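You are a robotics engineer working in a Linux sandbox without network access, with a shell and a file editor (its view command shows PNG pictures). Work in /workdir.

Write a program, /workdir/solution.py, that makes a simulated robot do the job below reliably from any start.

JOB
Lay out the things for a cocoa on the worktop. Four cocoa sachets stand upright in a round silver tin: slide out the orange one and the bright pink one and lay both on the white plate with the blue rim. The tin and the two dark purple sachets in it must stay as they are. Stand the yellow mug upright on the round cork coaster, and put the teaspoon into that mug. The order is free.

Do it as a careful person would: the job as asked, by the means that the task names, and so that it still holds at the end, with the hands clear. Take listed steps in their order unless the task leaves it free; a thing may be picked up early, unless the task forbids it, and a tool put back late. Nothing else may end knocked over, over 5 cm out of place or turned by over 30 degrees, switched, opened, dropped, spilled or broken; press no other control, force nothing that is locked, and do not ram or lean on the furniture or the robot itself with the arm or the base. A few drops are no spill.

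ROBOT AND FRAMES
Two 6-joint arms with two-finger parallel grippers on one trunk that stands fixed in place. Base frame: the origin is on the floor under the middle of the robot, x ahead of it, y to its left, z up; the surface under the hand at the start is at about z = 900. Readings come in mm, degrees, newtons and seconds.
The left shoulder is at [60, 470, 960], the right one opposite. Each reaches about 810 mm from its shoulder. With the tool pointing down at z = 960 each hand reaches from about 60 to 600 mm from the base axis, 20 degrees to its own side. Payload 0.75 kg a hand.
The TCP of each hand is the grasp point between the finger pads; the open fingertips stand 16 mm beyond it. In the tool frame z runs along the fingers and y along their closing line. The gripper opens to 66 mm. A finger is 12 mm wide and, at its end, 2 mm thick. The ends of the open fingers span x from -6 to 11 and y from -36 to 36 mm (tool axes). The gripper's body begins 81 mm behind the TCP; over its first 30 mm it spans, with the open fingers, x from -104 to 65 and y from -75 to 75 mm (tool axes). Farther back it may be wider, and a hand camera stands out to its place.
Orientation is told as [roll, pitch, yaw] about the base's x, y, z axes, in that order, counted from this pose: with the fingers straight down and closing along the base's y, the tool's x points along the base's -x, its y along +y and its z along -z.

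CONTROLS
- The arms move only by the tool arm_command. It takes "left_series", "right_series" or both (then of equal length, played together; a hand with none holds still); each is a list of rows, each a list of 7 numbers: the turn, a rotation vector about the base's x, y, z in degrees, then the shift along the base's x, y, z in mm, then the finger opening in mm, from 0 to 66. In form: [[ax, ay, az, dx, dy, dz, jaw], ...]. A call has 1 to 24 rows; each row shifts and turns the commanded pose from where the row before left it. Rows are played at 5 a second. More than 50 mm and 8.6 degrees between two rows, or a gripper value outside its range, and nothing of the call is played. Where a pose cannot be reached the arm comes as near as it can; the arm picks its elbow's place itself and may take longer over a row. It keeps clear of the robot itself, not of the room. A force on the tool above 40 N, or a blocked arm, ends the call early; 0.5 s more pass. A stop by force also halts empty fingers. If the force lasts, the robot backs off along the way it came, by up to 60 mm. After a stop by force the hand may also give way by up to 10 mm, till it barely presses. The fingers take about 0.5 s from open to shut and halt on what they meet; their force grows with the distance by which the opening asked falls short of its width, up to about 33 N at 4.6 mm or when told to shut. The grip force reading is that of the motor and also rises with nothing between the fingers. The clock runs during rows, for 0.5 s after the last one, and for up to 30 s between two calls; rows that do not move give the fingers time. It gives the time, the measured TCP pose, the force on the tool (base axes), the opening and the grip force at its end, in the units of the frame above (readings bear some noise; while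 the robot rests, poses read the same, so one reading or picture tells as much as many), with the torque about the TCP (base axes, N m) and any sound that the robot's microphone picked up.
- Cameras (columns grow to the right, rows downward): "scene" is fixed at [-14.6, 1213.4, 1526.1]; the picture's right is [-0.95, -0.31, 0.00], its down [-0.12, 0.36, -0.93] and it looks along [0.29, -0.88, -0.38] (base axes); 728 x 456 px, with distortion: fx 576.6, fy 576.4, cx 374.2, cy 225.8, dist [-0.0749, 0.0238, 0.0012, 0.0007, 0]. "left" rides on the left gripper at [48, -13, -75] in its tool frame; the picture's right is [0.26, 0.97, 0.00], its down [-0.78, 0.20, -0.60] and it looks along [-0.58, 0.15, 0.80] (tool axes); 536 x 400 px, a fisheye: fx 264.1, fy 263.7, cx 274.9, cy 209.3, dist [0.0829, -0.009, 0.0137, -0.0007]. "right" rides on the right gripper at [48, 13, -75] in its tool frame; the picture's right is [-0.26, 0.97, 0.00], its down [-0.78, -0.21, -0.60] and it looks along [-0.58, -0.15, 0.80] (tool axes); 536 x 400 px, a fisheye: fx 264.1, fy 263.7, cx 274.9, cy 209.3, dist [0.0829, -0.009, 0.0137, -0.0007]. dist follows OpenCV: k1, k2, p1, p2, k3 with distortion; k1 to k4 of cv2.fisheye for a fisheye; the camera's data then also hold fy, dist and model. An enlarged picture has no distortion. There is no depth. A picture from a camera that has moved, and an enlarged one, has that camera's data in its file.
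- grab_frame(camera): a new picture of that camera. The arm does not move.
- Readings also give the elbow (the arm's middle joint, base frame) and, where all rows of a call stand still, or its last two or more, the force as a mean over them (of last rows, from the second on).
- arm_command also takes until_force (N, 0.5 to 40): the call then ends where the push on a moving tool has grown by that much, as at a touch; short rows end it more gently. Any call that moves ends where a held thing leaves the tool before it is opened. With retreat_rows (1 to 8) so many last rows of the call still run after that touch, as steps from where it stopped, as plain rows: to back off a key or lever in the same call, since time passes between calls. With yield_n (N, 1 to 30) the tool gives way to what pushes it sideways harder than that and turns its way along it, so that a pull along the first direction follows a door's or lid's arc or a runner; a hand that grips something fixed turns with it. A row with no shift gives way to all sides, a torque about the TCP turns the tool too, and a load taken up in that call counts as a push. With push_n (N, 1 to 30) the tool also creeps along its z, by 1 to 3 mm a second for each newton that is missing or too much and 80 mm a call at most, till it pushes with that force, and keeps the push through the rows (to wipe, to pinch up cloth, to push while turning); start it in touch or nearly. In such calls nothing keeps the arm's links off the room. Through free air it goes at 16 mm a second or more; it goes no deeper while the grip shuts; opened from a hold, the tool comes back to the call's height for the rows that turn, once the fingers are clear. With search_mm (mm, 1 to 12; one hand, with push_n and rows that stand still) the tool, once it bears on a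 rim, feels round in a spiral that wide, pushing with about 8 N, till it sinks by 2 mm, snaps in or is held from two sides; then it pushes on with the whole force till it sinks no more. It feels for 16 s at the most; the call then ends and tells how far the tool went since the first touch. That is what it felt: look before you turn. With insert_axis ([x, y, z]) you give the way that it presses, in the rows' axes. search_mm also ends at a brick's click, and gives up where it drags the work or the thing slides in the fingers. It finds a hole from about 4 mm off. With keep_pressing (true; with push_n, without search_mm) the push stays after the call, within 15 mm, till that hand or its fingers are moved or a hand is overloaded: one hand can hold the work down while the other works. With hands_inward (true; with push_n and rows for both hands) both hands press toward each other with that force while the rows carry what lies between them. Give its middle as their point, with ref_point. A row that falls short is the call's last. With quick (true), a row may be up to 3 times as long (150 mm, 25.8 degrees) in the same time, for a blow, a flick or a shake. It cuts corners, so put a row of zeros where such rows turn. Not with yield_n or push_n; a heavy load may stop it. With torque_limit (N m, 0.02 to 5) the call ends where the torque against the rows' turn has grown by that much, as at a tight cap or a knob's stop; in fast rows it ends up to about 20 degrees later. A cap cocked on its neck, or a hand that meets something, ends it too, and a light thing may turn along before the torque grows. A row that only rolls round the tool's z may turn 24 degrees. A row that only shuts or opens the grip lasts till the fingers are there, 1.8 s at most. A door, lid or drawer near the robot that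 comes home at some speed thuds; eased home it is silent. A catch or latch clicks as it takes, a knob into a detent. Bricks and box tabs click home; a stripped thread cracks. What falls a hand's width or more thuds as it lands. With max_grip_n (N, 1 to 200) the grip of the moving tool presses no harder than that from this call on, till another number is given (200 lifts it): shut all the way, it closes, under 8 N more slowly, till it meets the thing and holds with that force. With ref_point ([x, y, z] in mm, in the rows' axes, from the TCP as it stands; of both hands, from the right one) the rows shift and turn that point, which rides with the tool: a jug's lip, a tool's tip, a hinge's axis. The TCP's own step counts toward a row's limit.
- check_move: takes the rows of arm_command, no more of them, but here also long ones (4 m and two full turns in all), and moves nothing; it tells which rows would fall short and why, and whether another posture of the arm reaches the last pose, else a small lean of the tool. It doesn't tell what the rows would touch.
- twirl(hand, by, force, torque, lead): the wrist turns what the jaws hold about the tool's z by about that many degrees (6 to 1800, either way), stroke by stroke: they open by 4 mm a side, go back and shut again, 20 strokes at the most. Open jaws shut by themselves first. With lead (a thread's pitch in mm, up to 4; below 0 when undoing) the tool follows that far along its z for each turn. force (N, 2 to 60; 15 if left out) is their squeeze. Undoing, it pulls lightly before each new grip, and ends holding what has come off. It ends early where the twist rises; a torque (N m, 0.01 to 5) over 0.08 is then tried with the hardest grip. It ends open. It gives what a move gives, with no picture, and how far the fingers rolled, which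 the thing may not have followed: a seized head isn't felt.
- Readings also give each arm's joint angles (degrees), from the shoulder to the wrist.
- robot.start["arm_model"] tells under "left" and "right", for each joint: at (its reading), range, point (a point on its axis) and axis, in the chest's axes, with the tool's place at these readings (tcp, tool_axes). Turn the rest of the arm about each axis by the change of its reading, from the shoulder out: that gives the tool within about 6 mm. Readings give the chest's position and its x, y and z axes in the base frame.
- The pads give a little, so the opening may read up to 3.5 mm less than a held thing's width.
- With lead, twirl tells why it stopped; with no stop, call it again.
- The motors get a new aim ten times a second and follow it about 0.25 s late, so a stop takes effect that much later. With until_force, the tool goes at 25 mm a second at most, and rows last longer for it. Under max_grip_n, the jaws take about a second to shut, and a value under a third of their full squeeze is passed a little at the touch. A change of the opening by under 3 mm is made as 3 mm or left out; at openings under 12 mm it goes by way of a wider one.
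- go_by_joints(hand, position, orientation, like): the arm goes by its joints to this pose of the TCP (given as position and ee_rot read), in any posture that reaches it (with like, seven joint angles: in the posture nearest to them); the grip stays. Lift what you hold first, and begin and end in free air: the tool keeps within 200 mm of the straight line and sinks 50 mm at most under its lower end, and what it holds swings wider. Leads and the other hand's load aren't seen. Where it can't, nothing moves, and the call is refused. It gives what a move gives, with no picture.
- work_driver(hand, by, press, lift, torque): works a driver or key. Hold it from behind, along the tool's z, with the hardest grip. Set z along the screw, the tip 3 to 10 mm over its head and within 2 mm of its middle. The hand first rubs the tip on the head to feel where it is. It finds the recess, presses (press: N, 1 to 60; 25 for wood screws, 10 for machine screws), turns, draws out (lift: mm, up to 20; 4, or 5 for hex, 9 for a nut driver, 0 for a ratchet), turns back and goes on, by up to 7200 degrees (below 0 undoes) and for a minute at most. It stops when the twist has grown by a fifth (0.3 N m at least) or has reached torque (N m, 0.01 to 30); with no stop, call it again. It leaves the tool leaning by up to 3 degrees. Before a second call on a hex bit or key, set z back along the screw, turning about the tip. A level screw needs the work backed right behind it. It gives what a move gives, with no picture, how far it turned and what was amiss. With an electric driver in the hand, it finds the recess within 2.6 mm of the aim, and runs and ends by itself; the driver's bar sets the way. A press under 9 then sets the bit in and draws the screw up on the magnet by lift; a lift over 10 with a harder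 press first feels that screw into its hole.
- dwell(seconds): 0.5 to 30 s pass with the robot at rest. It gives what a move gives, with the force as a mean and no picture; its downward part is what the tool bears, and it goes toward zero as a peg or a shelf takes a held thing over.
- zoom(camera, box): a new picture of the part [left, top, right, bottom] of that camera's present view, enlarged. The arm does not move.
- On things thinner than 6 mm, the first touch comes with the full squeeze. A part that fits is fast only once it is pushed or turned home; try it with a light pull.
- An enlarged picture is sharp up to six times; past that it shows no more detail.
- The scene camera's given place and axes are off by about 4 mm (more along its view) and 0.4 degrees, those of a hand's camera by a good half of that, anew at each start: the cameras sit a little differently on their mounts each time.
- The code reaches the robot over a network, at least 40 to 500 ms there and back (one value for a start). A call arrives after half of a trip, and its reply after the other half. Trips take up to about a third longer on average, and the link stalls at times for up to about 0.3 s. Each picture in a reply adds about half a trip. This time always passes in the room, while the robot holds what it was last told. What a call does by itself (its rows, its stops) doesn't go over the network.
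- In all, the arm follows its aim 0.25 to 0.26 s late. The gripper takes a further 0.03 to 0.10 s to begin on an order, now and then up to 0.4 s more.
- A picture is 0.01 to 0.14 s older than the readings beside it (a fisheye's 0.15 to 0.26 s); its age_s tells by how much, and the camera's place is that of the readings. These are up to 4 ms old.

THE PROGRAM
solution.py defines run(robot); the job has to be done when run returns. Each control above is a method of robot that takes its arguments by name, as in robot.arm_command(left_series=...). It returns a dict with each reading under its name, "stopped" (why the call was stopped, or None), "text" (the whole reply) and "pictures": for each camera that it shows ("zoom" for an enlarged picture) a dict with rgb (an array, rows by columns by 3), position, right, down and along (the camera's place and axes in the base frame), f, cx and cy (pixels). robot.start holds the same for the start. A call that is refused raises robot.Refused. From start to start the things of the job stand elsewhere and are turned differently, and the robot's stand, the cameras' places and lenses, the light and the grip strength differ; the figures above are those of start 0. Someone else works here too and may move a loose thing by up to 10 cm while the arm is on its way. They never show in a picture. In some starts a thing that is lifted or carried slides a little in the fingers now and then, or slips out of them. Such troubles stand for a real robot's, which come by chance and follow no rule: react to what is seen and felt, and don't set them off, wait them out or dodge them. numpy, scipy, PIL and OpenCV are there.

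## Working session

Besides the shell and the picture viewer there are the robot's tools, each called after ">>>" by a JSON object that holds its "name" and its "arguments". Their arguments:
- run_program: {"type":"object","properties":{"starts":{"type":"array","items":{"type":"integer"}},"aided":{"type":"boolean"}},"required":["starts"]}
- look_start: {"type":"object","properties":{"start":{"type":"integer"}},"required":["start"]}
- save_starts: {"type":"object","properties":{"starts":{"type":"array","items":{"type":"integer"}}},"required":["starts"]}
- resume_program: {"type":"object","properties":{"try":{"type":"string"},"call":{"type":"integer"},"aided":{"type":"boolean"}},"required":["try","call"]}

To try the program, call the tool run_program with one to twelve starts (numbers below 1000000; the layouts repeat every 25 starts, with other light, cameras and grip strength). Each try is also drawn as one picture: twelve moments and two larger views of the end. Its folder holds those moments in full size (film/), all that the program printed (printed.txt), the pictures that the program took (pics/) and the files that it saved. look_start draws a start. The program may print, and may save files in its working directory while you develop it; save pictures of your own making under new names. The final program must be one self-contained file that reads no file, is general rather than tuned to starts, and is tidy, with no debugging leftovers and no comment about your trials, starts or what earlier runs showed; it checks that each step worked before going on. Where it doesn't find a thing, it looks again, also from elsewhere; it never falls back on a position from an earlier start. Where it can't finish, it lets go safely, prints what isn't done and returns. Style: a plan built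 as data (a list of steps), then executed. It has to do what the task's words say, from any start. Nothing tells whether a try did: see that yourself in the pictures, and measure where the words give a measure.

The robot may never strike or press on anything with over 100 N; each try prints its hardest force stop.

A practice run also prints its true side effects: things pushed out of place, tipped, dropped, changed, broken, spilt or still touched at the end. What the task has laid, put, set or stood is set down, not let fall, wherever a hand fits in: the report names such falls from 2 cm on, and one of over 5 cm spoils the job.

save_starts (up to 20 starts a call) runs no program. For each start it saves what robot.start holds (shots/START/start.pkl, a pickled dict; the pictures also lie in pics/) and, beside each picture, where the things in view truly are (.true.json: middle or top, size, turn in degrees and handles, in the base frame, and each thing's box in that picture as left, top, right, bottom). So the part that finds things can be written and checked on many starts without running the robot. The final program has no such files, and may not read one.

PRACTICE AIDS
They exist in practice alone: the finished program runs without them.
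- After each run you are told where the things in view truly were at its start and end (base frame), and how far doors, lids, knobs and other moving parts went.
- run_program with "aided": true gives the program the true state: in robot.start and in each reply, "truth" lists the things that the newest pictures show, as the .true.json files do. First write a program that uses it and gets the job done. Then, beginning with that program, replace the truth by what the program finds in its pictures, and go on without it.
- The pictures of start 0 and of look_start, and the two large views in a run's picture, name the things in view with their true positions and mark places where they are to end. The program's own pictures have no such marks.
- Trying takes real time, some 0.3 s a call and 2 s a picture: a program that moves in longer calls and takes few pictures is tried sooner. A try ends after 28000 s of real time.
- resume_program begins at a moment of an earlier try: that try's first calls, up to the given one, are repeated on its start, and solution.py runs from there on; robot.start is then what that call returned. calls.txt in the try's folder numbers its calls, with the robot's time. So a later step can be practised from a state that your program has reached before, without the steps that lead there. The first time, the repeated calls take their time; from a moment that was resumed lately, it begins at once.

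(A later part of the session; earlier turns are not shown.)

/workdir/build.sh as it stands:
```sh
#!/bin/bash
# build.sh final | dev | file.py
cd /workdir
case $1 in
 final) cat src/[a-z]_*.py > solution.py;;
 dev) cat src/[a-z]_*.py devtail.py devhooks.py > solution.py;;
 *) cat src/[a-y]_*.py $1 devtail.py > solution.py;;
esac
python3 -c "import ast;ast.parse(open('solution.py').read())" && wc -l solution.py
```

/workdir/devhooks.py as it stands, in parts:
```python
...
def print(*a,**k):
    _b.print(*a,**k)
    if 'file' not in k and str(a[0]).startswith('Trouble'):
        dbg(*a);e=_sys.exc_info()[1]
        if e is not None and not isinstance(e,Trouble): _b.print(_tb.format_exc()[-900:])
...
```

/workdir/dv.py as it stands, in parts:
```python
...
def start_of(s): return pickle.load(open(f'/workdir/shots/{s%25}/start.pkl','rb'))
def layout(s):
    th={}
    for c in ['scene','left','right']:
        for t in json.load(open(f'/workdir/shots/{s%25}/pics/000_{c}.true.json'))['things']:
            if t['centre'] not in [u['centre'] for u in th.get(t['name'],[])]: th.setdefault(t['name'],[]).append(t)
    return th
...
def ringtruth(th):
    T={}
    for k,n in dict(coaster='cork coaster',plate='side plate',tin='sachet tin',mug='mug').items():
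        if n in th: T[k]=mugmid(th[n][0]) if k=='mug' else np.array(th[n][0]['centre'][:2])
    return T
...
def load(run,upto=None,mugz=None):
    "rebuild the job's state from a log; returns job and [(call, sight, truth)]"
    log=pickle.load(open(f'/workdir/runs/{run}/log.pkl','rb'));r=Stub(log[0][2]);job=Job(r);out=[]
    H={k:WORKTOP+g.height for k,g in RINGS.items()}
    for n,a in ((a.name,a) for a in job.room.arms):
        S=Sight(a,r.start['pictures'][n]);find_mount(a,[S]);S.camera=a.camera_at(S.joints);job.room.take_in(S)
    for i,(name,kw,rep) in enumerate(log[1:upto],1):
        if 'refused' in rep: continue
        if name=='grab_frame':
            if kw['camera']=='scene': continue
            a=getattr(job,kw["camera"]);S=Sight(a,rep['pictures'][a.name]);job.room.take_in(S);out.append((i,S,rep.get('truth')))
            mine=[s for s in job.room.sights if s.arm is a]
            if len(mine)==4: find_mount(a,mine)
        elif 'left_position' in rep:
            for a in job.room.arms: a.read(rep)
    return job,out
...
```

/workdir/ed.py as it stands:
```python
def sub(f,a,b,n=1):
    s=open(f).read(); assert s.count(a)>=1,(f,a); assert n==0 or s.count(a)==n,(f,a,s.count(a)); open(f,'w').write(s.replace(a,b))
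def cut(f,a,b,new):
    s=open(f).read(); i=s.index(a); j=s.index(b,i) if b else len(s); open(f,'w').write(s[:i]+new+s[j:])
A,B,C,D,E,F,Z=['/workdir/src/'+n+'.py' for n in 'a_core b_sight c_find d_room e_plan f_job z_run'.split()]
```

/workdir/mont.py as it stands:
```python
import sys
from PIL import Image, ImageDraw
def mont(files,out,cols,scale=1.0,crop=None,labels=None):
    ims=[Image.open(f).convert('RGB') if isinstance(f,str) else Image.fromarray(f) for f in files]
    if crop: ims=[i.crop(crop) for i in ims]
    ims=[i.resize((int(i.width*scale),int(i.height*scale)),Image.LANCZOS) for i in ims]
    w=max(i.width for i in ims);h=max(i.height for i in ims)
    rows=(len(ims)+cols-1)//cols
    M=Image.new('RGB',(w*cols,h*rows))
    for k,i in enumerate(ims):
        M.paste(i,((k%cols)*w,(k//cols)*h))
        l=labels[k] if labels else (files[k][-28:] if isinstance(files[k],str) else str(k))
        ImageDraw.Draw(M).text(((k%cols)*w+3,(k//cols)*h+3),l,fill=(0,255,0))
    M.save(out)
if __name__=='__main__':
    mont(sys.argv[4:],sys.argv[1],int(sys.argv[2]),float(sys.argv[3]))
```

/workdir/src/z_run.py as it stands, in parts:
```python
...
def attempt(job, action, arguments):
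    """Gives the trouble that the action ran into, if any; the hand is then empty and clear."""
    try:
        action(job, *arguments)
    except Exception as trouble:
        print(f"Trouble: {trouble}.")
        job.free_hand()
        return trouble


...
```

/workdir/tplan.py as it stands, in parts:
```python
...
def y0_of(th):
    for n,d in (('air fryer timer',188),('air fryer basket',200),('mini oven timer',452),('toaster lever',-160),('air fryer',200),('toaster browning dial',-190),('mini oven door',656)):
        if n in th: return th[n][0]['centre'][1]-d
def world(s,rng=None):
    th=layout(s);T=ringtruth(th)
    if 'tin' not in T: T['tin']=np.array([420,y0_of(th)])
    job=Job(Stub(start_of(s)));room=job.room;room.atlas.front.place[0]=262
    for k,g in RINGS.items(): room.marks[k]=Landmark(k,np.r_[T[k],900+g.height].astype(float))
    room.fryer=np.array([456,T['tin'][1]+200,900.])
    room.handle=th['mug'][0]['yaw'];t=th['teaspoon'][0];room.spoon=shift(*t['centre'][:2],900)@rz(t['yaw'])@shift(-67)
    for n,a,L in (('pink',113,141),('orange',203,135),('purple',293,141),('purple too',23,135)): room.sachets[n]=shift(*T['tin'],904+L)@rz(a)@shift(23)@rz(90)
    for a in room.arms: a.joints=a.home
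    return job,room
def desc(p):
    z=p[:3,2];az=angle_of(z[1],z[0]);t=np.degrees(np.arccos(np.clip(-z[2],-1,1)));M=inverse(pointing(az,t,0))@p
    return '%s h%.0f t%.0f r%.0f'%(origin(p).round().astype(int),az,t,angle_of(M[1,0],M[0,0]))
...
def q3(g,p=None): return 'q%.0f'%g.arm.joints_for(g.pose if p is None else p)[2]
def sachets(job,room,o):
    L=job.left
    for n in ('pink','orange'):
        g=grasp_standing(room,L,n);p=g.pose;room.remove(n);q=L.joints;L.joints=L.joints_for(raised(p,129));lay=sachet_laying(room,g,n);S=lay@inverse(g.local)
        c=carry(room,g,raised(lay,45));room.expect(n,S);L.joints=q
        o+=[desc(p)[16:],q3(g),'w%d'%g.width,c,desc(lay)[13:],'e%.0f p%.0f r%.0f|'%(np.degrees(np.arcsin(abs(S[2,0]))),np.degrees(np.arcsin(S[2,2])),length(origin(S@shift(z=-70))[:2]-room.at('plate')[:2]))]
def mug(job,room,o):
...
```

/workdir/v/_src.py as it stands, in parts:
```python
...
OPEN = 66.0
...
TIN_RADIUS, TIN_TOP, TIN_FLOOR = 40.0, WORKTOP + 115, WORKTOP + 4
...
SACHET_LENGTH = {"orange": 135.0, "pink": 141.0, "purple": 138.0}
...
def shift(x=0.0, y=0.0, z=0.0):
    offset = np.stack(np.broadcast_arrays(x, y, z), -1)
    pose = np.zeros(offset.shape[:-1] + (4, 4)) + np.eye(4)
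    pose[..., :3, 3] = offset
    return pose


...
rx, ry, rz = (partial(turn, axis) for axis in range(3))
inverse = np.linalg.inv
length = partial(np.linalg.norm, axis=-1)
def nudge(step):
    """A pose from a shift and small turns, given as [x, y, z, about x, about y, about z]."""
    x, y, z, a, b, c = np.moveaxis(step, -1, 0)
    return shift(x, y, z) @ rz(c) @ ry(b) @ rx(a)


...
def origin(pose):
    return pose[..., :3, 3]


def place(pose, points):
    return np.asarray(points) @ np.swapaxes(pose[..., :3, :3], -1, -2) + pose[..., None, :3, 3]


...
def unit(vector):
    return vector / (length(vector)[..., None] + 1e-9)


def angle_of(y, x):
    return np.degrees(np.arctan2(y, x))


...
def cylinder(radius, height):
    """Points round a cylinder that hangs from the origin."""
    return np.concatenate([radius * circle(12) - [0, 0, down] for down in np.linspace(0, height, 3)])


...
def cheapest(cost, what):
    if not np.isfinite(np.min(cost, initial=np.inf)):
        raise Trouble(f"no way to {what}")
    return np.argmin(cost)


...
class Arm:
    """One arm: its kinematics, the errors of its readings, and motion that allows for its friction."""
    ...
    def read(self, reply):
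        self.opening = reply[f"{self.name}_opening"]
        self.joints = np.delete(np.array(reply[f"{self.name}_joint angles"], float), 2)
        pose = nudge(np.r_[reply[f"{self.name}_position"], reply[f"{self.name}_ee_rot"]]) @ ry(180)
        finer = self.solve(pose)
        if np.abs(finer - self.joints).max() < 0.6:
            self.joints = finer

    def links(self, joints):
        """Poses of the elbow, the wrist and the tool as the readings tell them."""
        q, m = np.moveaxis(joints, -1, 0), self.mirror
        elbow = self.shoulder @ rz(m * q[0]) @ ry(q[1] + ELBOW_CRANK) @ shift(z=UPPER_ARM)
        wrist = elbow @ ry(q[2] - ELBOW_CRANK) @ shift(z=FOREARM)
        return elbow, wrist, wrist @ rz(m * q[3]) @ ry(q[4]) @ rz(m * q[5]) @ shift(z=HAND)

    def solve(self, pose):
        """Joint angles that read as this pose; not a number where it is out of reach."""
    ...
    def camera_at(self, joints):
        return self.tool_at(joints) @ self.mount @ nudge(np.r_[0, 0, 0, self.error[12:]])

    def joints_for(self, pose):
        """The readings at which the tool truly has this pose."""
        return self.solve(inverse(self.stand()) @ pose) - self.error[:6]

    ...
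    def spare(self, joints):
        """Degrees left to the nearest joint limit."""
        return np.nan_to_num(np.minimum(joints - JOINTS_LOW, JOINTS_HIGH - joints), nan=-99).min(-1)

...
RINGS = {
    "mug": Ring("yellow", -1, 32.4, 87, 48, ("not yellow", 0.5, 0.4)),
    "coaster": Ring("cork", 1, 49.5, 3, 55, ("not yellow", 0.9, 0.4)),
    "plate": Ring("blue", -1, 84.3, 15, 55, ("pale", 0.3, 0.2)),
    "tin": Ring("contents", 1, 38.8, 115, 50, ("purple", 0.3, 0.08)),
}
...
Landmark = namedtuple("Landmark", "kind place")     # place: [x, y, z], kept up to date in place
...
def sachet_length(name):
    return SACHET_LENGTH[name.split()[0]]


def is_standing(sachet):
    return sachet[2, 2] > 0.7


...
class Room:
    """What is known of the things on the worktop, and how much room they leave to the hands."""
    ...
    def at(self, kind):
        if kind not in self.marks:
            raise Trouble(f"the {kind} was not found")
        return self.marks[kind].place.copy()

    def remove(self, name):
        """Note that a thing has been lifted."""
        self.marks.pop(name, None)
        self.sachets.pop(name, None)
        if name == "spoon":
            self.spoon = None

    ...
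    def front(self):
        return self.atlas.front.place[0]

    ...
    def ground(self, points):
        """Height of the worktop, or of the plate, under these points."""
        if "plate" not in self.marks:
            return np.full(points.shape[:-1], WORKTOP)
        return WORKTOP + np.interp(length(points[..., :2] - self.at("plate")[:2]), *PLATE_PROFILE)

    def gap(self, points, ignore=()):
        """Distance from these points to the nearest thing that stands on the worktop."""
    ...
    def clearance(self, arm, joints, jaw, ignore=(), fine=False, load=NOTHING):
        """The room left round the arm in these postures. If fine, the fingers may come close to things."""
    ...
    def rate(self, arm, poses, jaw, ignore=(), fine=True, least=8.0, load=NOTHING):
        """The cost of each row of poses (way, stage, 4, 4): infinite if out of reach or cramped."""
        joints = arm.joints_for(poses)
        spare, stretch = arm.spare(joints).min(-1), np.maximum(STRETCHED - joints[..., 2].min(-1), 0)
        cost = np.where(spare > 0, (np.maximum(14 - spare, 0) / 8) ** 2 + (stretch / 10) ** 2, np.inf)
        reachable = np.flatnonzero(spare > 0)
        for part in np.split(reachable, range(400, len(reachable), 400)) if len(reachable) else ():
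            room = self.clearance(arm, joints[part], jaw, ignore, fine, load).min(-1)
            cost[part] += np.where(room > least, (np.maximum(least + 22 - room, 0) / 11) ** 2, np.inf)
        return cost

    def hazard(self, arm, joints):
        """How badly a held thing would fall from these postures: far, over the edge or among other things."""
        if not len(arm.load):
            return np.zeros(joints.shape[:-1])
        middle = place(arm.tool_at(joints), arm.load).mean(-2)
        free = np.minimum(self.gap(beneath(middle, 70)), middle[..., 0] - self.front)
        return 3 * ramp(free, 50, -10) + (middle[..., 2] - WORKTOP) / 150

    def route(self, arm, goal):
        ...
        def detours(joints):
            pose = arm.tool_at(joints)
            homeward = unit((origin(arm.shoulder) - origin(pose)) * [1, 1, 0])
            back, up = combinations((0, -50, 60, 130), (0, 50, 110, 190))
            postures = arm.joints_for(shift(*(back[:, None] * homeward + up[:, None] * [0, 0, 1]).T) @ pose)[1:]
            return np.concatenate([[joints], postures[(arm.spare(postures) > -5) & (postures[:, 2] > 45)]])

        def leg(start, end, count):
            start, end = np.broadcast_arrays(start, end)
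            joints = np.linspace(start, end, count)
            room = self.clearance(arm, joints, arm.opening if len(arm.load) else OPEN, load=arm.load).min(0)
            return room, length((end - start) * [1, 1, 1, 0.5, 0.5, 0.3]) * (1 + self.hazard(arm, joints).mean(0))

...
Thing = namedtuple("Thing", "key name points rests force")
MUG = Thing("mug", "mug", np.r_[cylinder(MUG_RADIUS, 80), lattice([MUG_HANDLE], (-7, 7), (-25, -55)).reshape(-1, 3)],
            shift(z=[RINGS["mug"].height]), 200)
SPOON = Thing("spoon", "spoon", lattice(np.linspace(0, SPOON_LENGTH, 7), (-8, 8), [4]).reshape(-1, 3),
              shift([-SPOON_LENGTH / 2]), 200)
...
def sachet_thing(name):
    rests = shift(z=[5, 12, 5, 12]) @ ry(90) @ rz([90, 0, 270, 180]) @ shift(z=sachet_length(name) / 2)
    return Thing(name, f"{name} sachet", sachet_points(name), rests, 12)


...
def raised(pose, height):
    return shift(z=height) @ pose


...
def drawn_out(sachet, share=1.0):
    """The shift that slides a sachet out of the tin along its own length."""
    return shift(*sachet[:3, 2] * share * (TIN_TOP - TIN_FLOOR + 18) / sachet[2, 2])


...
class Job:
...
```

```bash
cd /workdir && python3 - <<'E'
from ed import *
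cut(D,"        def leg(start, end, count):",None,'''        def room_in(joints):
            return self.clearance(arm, joints, arm.opening if len(arm.load) else OPEN, load=arm.load)

        def way(start, end):
            return length((end - start) * [1, 1, 1, 0.5, 0.5, 0.3])

        def leg(start, end, count):
            """The cost of a leg. Near a cramped end of the route less room will do than elsewhere."""
            joints = np.linspace(*np.broadcast_arrays(start, end), count)
            room = room_in(joints)
            wanted = np.min([room_in(each) + 1.5 * way(each, joints) for each in (arm.joints, goal)], 0).clip(max=35)
            lack = np.where(room < np.minimum(wanted - 12, 10), np.inf, np.maximum(wanted - room, 0)).max(0)
            return way(start, end) * (1 + self.hazard(arm, joints).mean(0)) + (12 if len(arm.load) else 6) * lack

        first, last = detours(arm.joints), detours(goal)
        cost = leg(arm.joints, first, 8)[:, None] + leg(first[:, None], last, 24) + leg(last, goal, 8)
        i, j = np.unravel_index(cheapest(cost, f"move the {arm.name} arm"), cost.shape)
        return first[i], last[j], goal
''')
sub(E,"(TIN_TOP - TIN_FLOOR + 18)","(TIN_TOP - TIN_FLOOR + 38)")
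sub('tplan.py',"raised(p,129)","raised(p,149)")
sub('tplan.py',"q3(g),'w%d'","q3(g,raised(p,149)),'w%d'")
E
(python3 tplan.py s 0 1 2 3 6 11 14 16 20 23 > v/s.txt 2>&1 &) ; python3 tplan.py m | cut -d'|' -f2- ; cat v/s.txt
```

```text
 r at26  h98 t16 r0 q63 c3 [x282-402 z1277 c15]  h-15 t74 r-180 q94 c0 1s
 r at26  h66 t24 r0 q83 c0 [x316-449 z1137 c27]  h-0 t66 r180 q92 c0 1s
 l at26  h74 t24 r-0 q78 c0 [x264-397 z1197 c27]  h-30 t66 r180 q81 c0 0s
 l at26  h-85 t24 r-0 q118 c0 [x286-311 z1137 c27]  h-45 t66 r-180 q97 c0 1s
 r at18  h78 t40 r0 q89 c1 [x307-456 z1137 c22]  h-0 t50 r-180 q86 c0 1s
 l at18  h-87 t16 r0 q107 c0 [x305-429 z1277 c27]  h-15 t82 r180 q64 c1 1s
 l at75  h-0 t16 r-0 q98 c1 [x290-371 z989 c21] down [290. 155.] -90 q91 | l at26  h-90 t16 r0 q120 c0 [x290-424 z1197 c27]  h-15 t74 r-180 q66 c0 4s
 l at26  h-93 t24 r0 q114 c0 [x300-336 z1137 c27]  h-45 t66 r-180 q95 c0 1s
 l at26  h20 t24 r-0 q106 c0 [x301-356 z1137 c27]  h-45 t66 r-180 q94 c0 1s
 l at75  h-116 t0 r0 q93 c1 [x334-370 z939 c22] down [334. 180.] -90 q99 | l at26  h-90 t24 r0 q121 c0 [x290-361 z1137 c25]  h-30 t66 r180 q86 c0 2s
 l at18  h-68 t16 r-0 q116 c0 [x302-444 z1197 c27]  h-15 t82 r180 q63 c1 1s
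 r at18  h74 t32 r-0 q94 c4 [x286-350 z1137 c12]  h-15 t58 r-180 q100 c0 1s
 l at55  h-139 t0 r0 q92 c3 [x323-366 z1049 c12] down [334. 180.] -90 q103 | l at26  h-90 t16 r0 q116 c0 [x290-421 z1197 c25]  h-15 t74 r-180 q65 c0 3s
 l at10  h-84 t16 r-0 q99 c0 [x281-448 z1276 c29]  h-15 t90 r-180 q53 c6 1s
 l at18  h7 t32 r-0 q113 c0 [x287-422 z1197 c27]  h-90 t50 r180 q88 c0 1s
 r at26  h91 t16 r0 q74 c3 [x289-376 z1137 c13]  h-0 t74 r-180 q118 c0 1s
 l at75  h-90 t24 r180 q105 c0 [x275-312 z989 c23] down [312. 105.] 75 q105 | r at18  h75 t24 r-0 q73 c1 [x287-357 z1137 c19]  h-30 t66 r180 q75 c0 3s
 r at26  h90 t24 r-0 q90 c0 [x301-470 z1137 c27]  h-0 t66 r180 q90 c0 1s
 l at26  h174 t0 r0 q90 c2 [x278-343 z1197 c16]  h-45 t82 r180 q99 c1 1s
 l at26  h-5 t24 r0 q112 c0 [x307-362 z1137 c27]  h-30 t66 r180 q86 c0 1s
 r at26  h85 t24 r0 q86 c0 [x279-412 z1137 c27]  h-15 t66 r-180 q83 c0 0s
 l at75  h-71 t32 r180 q109 c0 [x290-310 z939 c30] down [290.  55.] 90 q110 | r at26  h90 t24 r-0 q85 c0 [x290-419 z1197 c27]  h-15 t66 r-180 q91 c0 3s
 l at26  h-92 t32 r0 q110 c1 [x303-379 z1137 c27]  h-30 t58 r-180 q75 c0 0s
 l at26  h-1 t32 r0 q119 c0 [x323-396 z1197 c27]  h-15 t58 r-180 q82 c0 1s
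 l at18  h-3 t24 r-0 q111 c0 [x298-435 z1197 c27]  h-15 t74 r-180 q72 c1 1s
0  h-67 t55 r180 q70 w24 [x345-411 z1174 c6]  h75 t35 r0 e0 p0 r21|  h-67 t55 r180 q66 w10 [x364-399 z1171 c6]  h36 t41 r-50 e60 p5 r21| 3s
1  h-67 t55 r180 q79 w24 [x351-411 z1174 c6]  h75 t35 r0 e0 p0 r21|  h-67 t55 r180 q76 w10 [x361-399 z1170 c6]  h36 t41 r-50 e60 p5 r21| 3s
2  h-67 t55 r180 q79 w24 [x277-411 z1174 c6]  h90 t35 r0 e0 p0 r21|  h-67 t55 r180 q76 w10 [x312-418 z1170 c6]  h-51 t41 r50 e60 p5 r21| 3s
3  h-67 t55 r180 q79 w24 [x359-411 z1174 c6]  h60 t35 r0 e0 p0 r21|  h-67 t55 r180 q76 w10 [x318-399 z1230 c6]  h21 t41 r-50 e60 p5 r21| 3s
6  h-67 t55 r180 q79 w24 [x321-411 z1174 c6]  h90 t35 r0 e0 p0 r21|  h-67 t55 r180 q76 w10 [x305-404 z1170 c6]  h-51 t41 r50 e60 p5 r21| 3s
11  h-67 t55 r180 q70 w24 [x339-411 z1174 c6]  h75 t35 r0 e0 p0 r21|  h-67 t55 r180 q66 w10 [x364-399 z1171 c6]  h36 t41 r-50 e60 p5 r21| 2s
14  h-67 t55 r180 q86 w24 [x365-411 z1173 c6]  h75 t35 r0 e0 p0 r21|  h23 t60 r180 q46 w24 [x355-414 z1171 c6]  h-105 t25 r0 e0 p5 r21| 2s
16  h-67 t55 r180 q79 w24 [x349-411 z1174 c6]  h75 t35 r0 e0 p0 r21|  h-67 t55 r180 q76 w10 [x361-399 z1170 c6]  h36 t41 r-50 e60 p5 r21| 3s
20  h-67 t55 r180 q79 w24 [x346-411 z1174 c6]  h75 t35 r0 e0 p0 r21|  h-67 t55 r180 q76 w10 [x361-399 z1170 c6]  h36 t41 r-50 e60 p5 r21| 3s
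23  h-67 t55 r180 q86 w24 [x368-411 z1173 c6]  h60 t35 r0 e0 p0 r21|  h23 t60 r180 q46 w24 [x314-421 z1171 c6]  h60 t30 r0 e0 p0 r21| 2s
```

```bash
cd /workdir && cat > sim.py <<'E'
"kinematic stand-in with ideal perception and injected troubles: exercises the control flow.  sim.py MODE starts"
import dv,sys,time,traceback,builtins
from dv import *
from tplan import y0_of
G=dv.__dict__
class Sim:
    class Refused(Exception): pass
    def __init__(s,n,mode):
        s.rng=np.random.default_rng(n);s.mode=mode;s.start=start_of(n);s.r=dict(s.start);s.a={h:Arm(s,h) for h in('left','right')};s.p={h:a.links(a.joints)[2] for h,a in s.a.items()};s.t=0;s.calls=0;s.pics=0
        th=layout(n);T=ringtruth(th)
        if 'tin' not in T: T['tin']=np.array([420,y0_of(th)])
        s.w={k:shift(*T[k],900+RINGS[k].height) for k in RINGS};s.w['mug']=s.w['mug']@rz(th['mug'][0]['yaw']);t=th['teaspoon'][0];s.w['spoon']=shift(*t['centre'][:2],900)@rz(t['yaw'])@shift(-67)
        for k,a,L in (('pink',113,141),('orange',203,135),('purple',293,141),('purple too',23,135)): s.w[k]=shift(*T['tin'],904+L)@rz(a)@shift(23)@rz(90)
        s.fryer=np.array([456,T['tin'][1]+200,900.]);s.held=None;s.done=set();s.ev=[]
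    def room(s):
        r=Room(tuple(s.a.values()));r.atlas.front.place[0]=262;r.fryer=s.fryer;r.marks={k:Landmark(k,origin(s.w[k])) for k in RINGS};r.handle=angle_of(s.w['mug'][1,0],s.w['mug'][0,0]);r.spoon=s.w['spoon'];return r
    def free(s,k,mid,spread,heading=None):
        r=s.room();r.remove(k);th=dict(mug=MUG,spoon=SPOON).get(k) or (sachet_thing(k) if k in SACHET_LENGTH else Thing(k,k,cylinder(RINGS[k].radius+10*(k=='plate'),0),shift(z=[RINGS[k].height]),0))
        for i in range(3000):
            d=s.rng.uniform(-1,1,2)*(spread+i/10);p=shift(*mid[:2]+d,900)@rz(s.rng.uniform(0,360) if heading is None else heading)@th.rests[0];P=place(p,th.points)
            if heading is not None and not 30<length(d)<100: continue
            if r.gap(P).min()>3 and P[:,0].mean()>290 and all(length((P-r.at(q))[:,:2]).min()>RINGS[q].radius+12 for q in('plate','coaster') if q!=k): return p
        return s.w[k]
    def drop(s,slip):
        k,h,loc=s.held;s.held=None;p=s.p[h]@loc
        if k=='mug': p[2,3]=992 if length((origin(p)-origin(s.w['coaster']))[:2])<50 else 987;s.w[k]=p
        elif k=='spoon' and p[2,0]<-.7 and length((origin(p@shift(134))-origin(s.w['mug']))[:2])<25: s.w[k]=s.w['mug']@shift(-30)@ry(65)@shift(-40)
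        elif k!='spoon' and p[2,2]>.9 and origin(p@shift(z=-140))[2]<1015: s.w[k]=shift(p[0,3],p[1,3],904+sachet_length(k))@rz(angle_of(p[1,0],p[0,0]))
        elif not slip and k=='spoon': s.w[k]=shift(p[0,3],p[1,3],900)@rz(angle_of(p[1,0],p[0,0]))
        elif not slip: s.w[k]=shift(p[0,3],p[1,3],s.room().ground(origin(p))+5)@rz(angle_of(p[1,2],p[0,2]))@ry(90)@rz(90)
        else: s.w[k]=s.free(k,origin(p@(shift(67) if k=='spoon' else shift(z=-70))),20)
        if slip: s.ev.append('slip %s %s'%(k,origin(s.w[k]).round()))
    def rep(s,stopped=None):
        r=dict(s.r,stopped=stopped,text='',time=s.t);r.pop('pictures');s.calls+=1
        for h,p in s.p.items():
            r[h+'_position']=origin(p);r[h+'_ee_rot']=Rotation.from_matrix((p@ry(180))[:3,:3]).as_euler('xyz',degrees=True);r[h+'_joint angles']=np.insert(s.a[h].solve(p),2,0)
        return r
    def go_by_joints(s,hand,position,orientation,like=None): s.p[hand]=nudge(np.r_[position,orientation])@ry(180);return s.rep()
    def arm_command(s,**k):
        for h in s.p:
            for row in k.get(h+'_series',[]):
                assert length(row[:3])<8.6 and length(row[3:6])<50
                p=s.p[h].copy();p[:3,:3]=Rotation.from_rotvec(row[:3],degrees=True).as_matrix()@p[:3,:3];p[:3,3]+=row[3:6];s.p[h]=p;s.t+=.2
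                if s.held and s.held[1]==h:
                    n=s.held[0];s.w[n]=p@s.held[2]
                    if row[6]>0: s.drop(False)
                    elif 's' in s.mode and n not in s.done and length(row[3:6])>1 and s.rng.random()<.06:
                        s.done.add(n);s.drop(True);s.r[h+'_opening']=0;return s.rep('the held thing left the tool')
                    else: continue
                s.r[h+'_opening']=row[6]
                if row[6]==0:
                    g=JOB.approached
                    if g and length(origin(s.w[g.thing.key]@g.local)-origin(p))<14: s.held=(g.thing.key,h,inverse(p)@s.w[g.thing.key]);s.r[h+'_opening']=g.width
                if 'd' in s.mode:
                    for n in ('mug','spoon','plate','coaster'):
                        if 'd'+n not in s.done and length(origin(s.w[n])-origin(p))<110 and not (s.held and s.held[0]==n):
                            s.done.add('d'+n)
                            if s.rng.random()<.5 and (n in('mug','spoon') or s.held):
                                old=s.w[n];s.w[n]=s.free(n,origin(old@shift(67*(n=='spoon'))),70,angle_of(old[1,0],old[0,0]));s.ev.append('moved %s %s'%(n,origin(s.w[n]).round()))
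        s.t+=.5;return s.rep()
    def grab_frame(s,camera): s.pics+=1;return dict(pictures={camera:None})
class FS:
    def __init__(s,arm,pic): s.arm,s.joints,s.seen=arm,arm.joints,{};s.camera=arm.camera_at(s.joints)
    def sees(s,p): v=unit(p-origin(s.camera));return v@s.camera[:3,2]>.62 and v[2]<-.55
def take_in(self,sight):
    self.atlas.front.place[0]=262
    for k in RINGS:
        p=origin(S.w[k]).copy()
        if sight.sees(p):
            if k not in self.marks or length(self.marks[k].place-p)>2: self.marks[k]=Landmark(k,p)
            sight.seen[k]=self.marks[k]
            if k=='mug': self.handle=angle_of(S.w[k][1,0],S.w[k][0,0])
    self.sights.append(sight)
Room.take_in=take_in
held=lambda k: S.held and S.held[0]==k
G.update(Sight=FS,find_mount=lambda *a:None,find_fryer_handle=lambda s:S.fryer,find_ring=lambda *a:None,
  find_standing=lambda n,*a: S.w[n] if is_standing(S.w[n]) else None,
  find_lying=lambda n,s,r: S.w[n] if not is_standing(S.w[n]) and s.sees(origin(S.w[n]@shift(z=-70))) else None,
  find_spoon=lambda s,r: S.w['spoon'] if S.w['spoon'][2,3]<920 and s.sees(origin(S.w['spoon']@shift(67))) else None,
  find_spoon_in=lambda m,s: S.w['spoon'] if S.w['spoon'][2,3]>960 and length(origin(S.w['spoon'])-m)<80 else None,
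  fit_spoon=lambda p,s:p, spoon_has_left=lambda s,p: length(origin(p)-origin(S.w['spoon']))>7,
  sachet_has_left=lambda s,n,p: length(origin(p)-origin(S.w[n]))>7,
  ring_has_left=lambda s,g,m,t: length((m-origin(S.w[[k for k in RINGS if RINGS[k]==g][0]]))[:2])>t)
_init=Job.__init__
def init(s,r):
    global JOB;JOB=s;s.approached=None;_init(s,r)
    for a in s.room.arms: a.lag[:,0]=0;a.lag[:,1]=.02
Job.__init__=init
_ap=Job.approach
def ap(s,*a): s.approached=_ap(s,*a);return s.approached
Job.approach=ap
def pr(*a):
    S.ev.append(a[0].replace('Trouble: ','!'));e=sys.exc_info()[1]
    if e is not None and not isinstance(e,Trouble): traceback.print_exc()
G['print']=pr
exec(open('/workdir/src/z_run.py').read(),G)
for n in map(int,sys.argv[2:]):
    S=Sim(n,sys.argv[1]);t=time.time();G['run'](S);print(n,*S.ev,'| t%.0f calls %d pics %d cpu %.0f'%(S.t,S.calls,S.pics,time.time()-t),flush=True)
E
(python3 sim.py s 0 1 2 3 4 5 6 7 > v/s.txt 2>&1 &); python3 sim.py n 0 6 16; python3 sim.py d 1 2 3 4 5; sleep 20; cat v/s.txt
```

```text
0 All done. | t171 calls 80 pics 29 cpu 15
6 All done. | t205 calls 95 pics 32 cpu 23
16 All done. | t185 calls 92 pics 32 cpu 20
1 All done. | t162 calls 79 pics 29 cpu 15
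2 moved mug [ 400. -239.  987.] All done. | t181 calls 83 pics 30 cpu 16
3 moved mug [ 427. -255.  987.] moved spoon [314. 228. 900.] All done. | t168 calls 81 pics 31 cpu 16
4 !the right arm does not reach. !the right arm does not reach. !the right arm does not reach. !the right arm does not reach. !the right arm does not reach. Not done: the spoon in the mug. | t282 calls 157 pics 59 cpu 35
5 moved spoon [289.  77. 900.] All done. | t169 calls 80 pics 30 cpu 16
0 slip pink [ 411.   21. 1045.] !the pink sachet is not in the hand. slip orange [ 399.   -9. 1039.] !the orange sachet is not in the hand. slip mug [ 386. -187.  987.] !the mug is not in the hand. slip spoon [248. 128. 900.] !the spoon is not in the hand. All done. | t227 calls 122 pics 42 cpu 19
1 slip pink [ 411.   71. 1045.] !the pink sachet is not in the hand. slip orange [261. 229. 905.] !the orange sachet is not in the hand. slip mug [ 426. -142.  987.] !the mug is not in the hand. slip spoon [366.  13. 900.] !the spoon is not in the hand. !no way to pick the spoon up. !no way to pick the spoon up. !no way to pick the spoon up. !no way to pick the spoon up. !no way to pick the spoon up. !no way to pick the spoon up. !no way to pick the spoon up. !no way to pick the spoon up. !no way to pick the spoon up. Not done: the spoon in the mug. | t249 calls 135 pics 58 cpu 39
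2 slip pink [ 411.   71. 1045.] !the pink sachet is not in the hand. slip orange [401. 250. 905.] !the orange sachet is not in the hand. !no way to pick the orange sachet up. !no way to pick the orange sachet up. !no way to pick the orange sachet up. !no way to pick the orange sachet up. slip spoon [230. 165. 900.] !the spoon is not in the hand. !no way to pick the orange sachet up. !no way to pick the orange sachet up. !no way to pick the orange sachet up. !no way to pick the orange sachet up. !no way to pick the orange sachet up. Not done: the orange sachet on the plate. | t237 calls 122 pics 50 cpu 28
3 slip pink [313. 175. 905.] !the pink sachet is not in the hand. slip orange [ 399.   41. 1039.] !the orange sachet is not in the hand. slip spoon [227. -26. 900.] !the spoon is not in the hand. All done. | t232 calls 119 pics 44 cpu 23
4 slip orange [384. -46. 905.] !the orange sachet is not in the hand. !no way to lay the orange sachet on the plate. !no way to lay the orange sachet on the plate. !no way to lay the orange sachet on the plate. !no way to lay the orange sachet on the plate. !the right arm does not reach. slip mug [ 378. -245.  987.] !the mug is not in the hand. !the right arm does not reach. !the right arm does not reach. !the right arm does not reach. slip spoon [388. 153. 900.] !the spoon is not in the hand. !no way to lay the orange sachet on the plate. Not done: the spoon in the mug. | t522 calls 277 pics 94 cpu 60
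```

```bash
cd /workdir && cat v/s.txt | tail -3 | cut -c1-600; cat > t31.py <<'E'
import sys;sys.argv=['x','n']
exec(open('sim.py').read())
from tplan import desc
_g=Arm.glide
def g(s,*p,**k):
    try: return _g(s,*p,**k)
    except Trouble:
        print(desc(s.pose),s.joints,[(desc(x),s.joints_for(x)) for x in p]);traceback.print_stack(limit=6);sys.exit()
Arm.glide=g
S=Sim(4,'d');G['run'](S)
E
python3 t31.py 2>&1 | grep -v File
```

```text
2 slip pink [ 411.   71. 1045.] !the pink sachet is not in the hand. slip orange [401. 250. 905.] !the orange sachet is not in the hand. !no way to pick the orange sachet up. !no way to pick the orange sachet up. !no way to pick the orange sachet up. !no way to pick the orange sachet up. slip spoon [230. 165. 900.] !the spoon is not in the hand. !no way to pick the orange sachet up. !no way to pick the orange sachet up. !no way to pick the orange sachet up. !no way to pick the orange sachet up. !no way to pick the orange sachet up. Not done: the orange sachet on the plate. | t237 calls 122 pic
3 slip pink [313. 175. 905.] !the pink sachet is not in the hand. slip orange [ 399.   41. 1039.] !the orange sachet is not in the hand. slip spoon [227. -26. 900.] !the spoon is not in the hand. All done. | t232 calls 119 pics 44 cpu 23
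4 slip orange [384. -46. 905.] !the orange sachet is not in the hand. !no way to lay the orange sachet on the plate. !no way to lay the orange sachet on the plate. !no way to lay the orange sachet on the plate. !no way to lay the orange sachet on the plate. !the right arm does not reach. slip mug [ 378. -245.  987.] !the mug is not in the hand. !the right arm does not reach. !the right arm does not reach. !the right arm does not reach. slip spoon [388. 153. 900.] !the spoon is not in the hand. !no way to lay the orange sachet on the plate. Not done: the spoon in the mug. | t522 calls 277 pics 
    self.glide(*way[1:-1] @ grasp.local, step=20)
    self.move(motion)
    if not motion():
    return self.working.glide(*poses[nearest:], **options)
    print(desc(s.pose),s.joints,[(desc(x),s.joints_for(x)) for x in p]);traceback.print_stack(limit=6);sys.exit()
[ 391 -255  999] h74 t21 r166 [ 25.3  -0.9 105.3  17.4  62.9 110.2] [('[ 405 -239  999] h58 t21 r166', array([ 29.2,   0.3, 103.9,  11.5,  58. , 132.4])), ('[ 416 -221  999] h41 t21 r166', array([ 33.7,   2.6, 101.2,   3.2,  55.9, 156.9])), ('[ 425 -202  999] h25 t21 r166', array([  38.4,    6.2,   96.5,   -5.7,   57.4, -178.2])), ('[ 432 -181  999] h8 t21 r166', array([  42.7,   11.4,   89.4,  -13.1,   62.7, -155.1])), ('[ 439 -156  999] h-9 t21 r166', array([  46.3,   18.4,   79.2,  -17.8,   71.1, -135.1])), ('[ 446 -129  999] h-25 t21 r166', array([  49. ,   27.7,   64.6,  -20. ,   82.4, -118.2]))]
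```

```bash
cd /workdir && python3 - <<'E'
from ed import *
sub(D,'''        cost = np.where(spare > 0, (np.max''','''        spare[np.ptp(joints, axis=-2).max(-1) > 200] = 0    # the wrist would have to pass through its stop
        cost = np.where(spare > 0, (np.max''')
E
python3 sim.py d 4 8 && ./build.sh dev
```

```text
4 moved spoon [310.  76. 900.] !the spoon seems to have been moved. All done. | t193 calls 89 pics 32 cpu 18
8 All done. | t167 calls 79 pics 29 cpu 15
1775 solution.py
```

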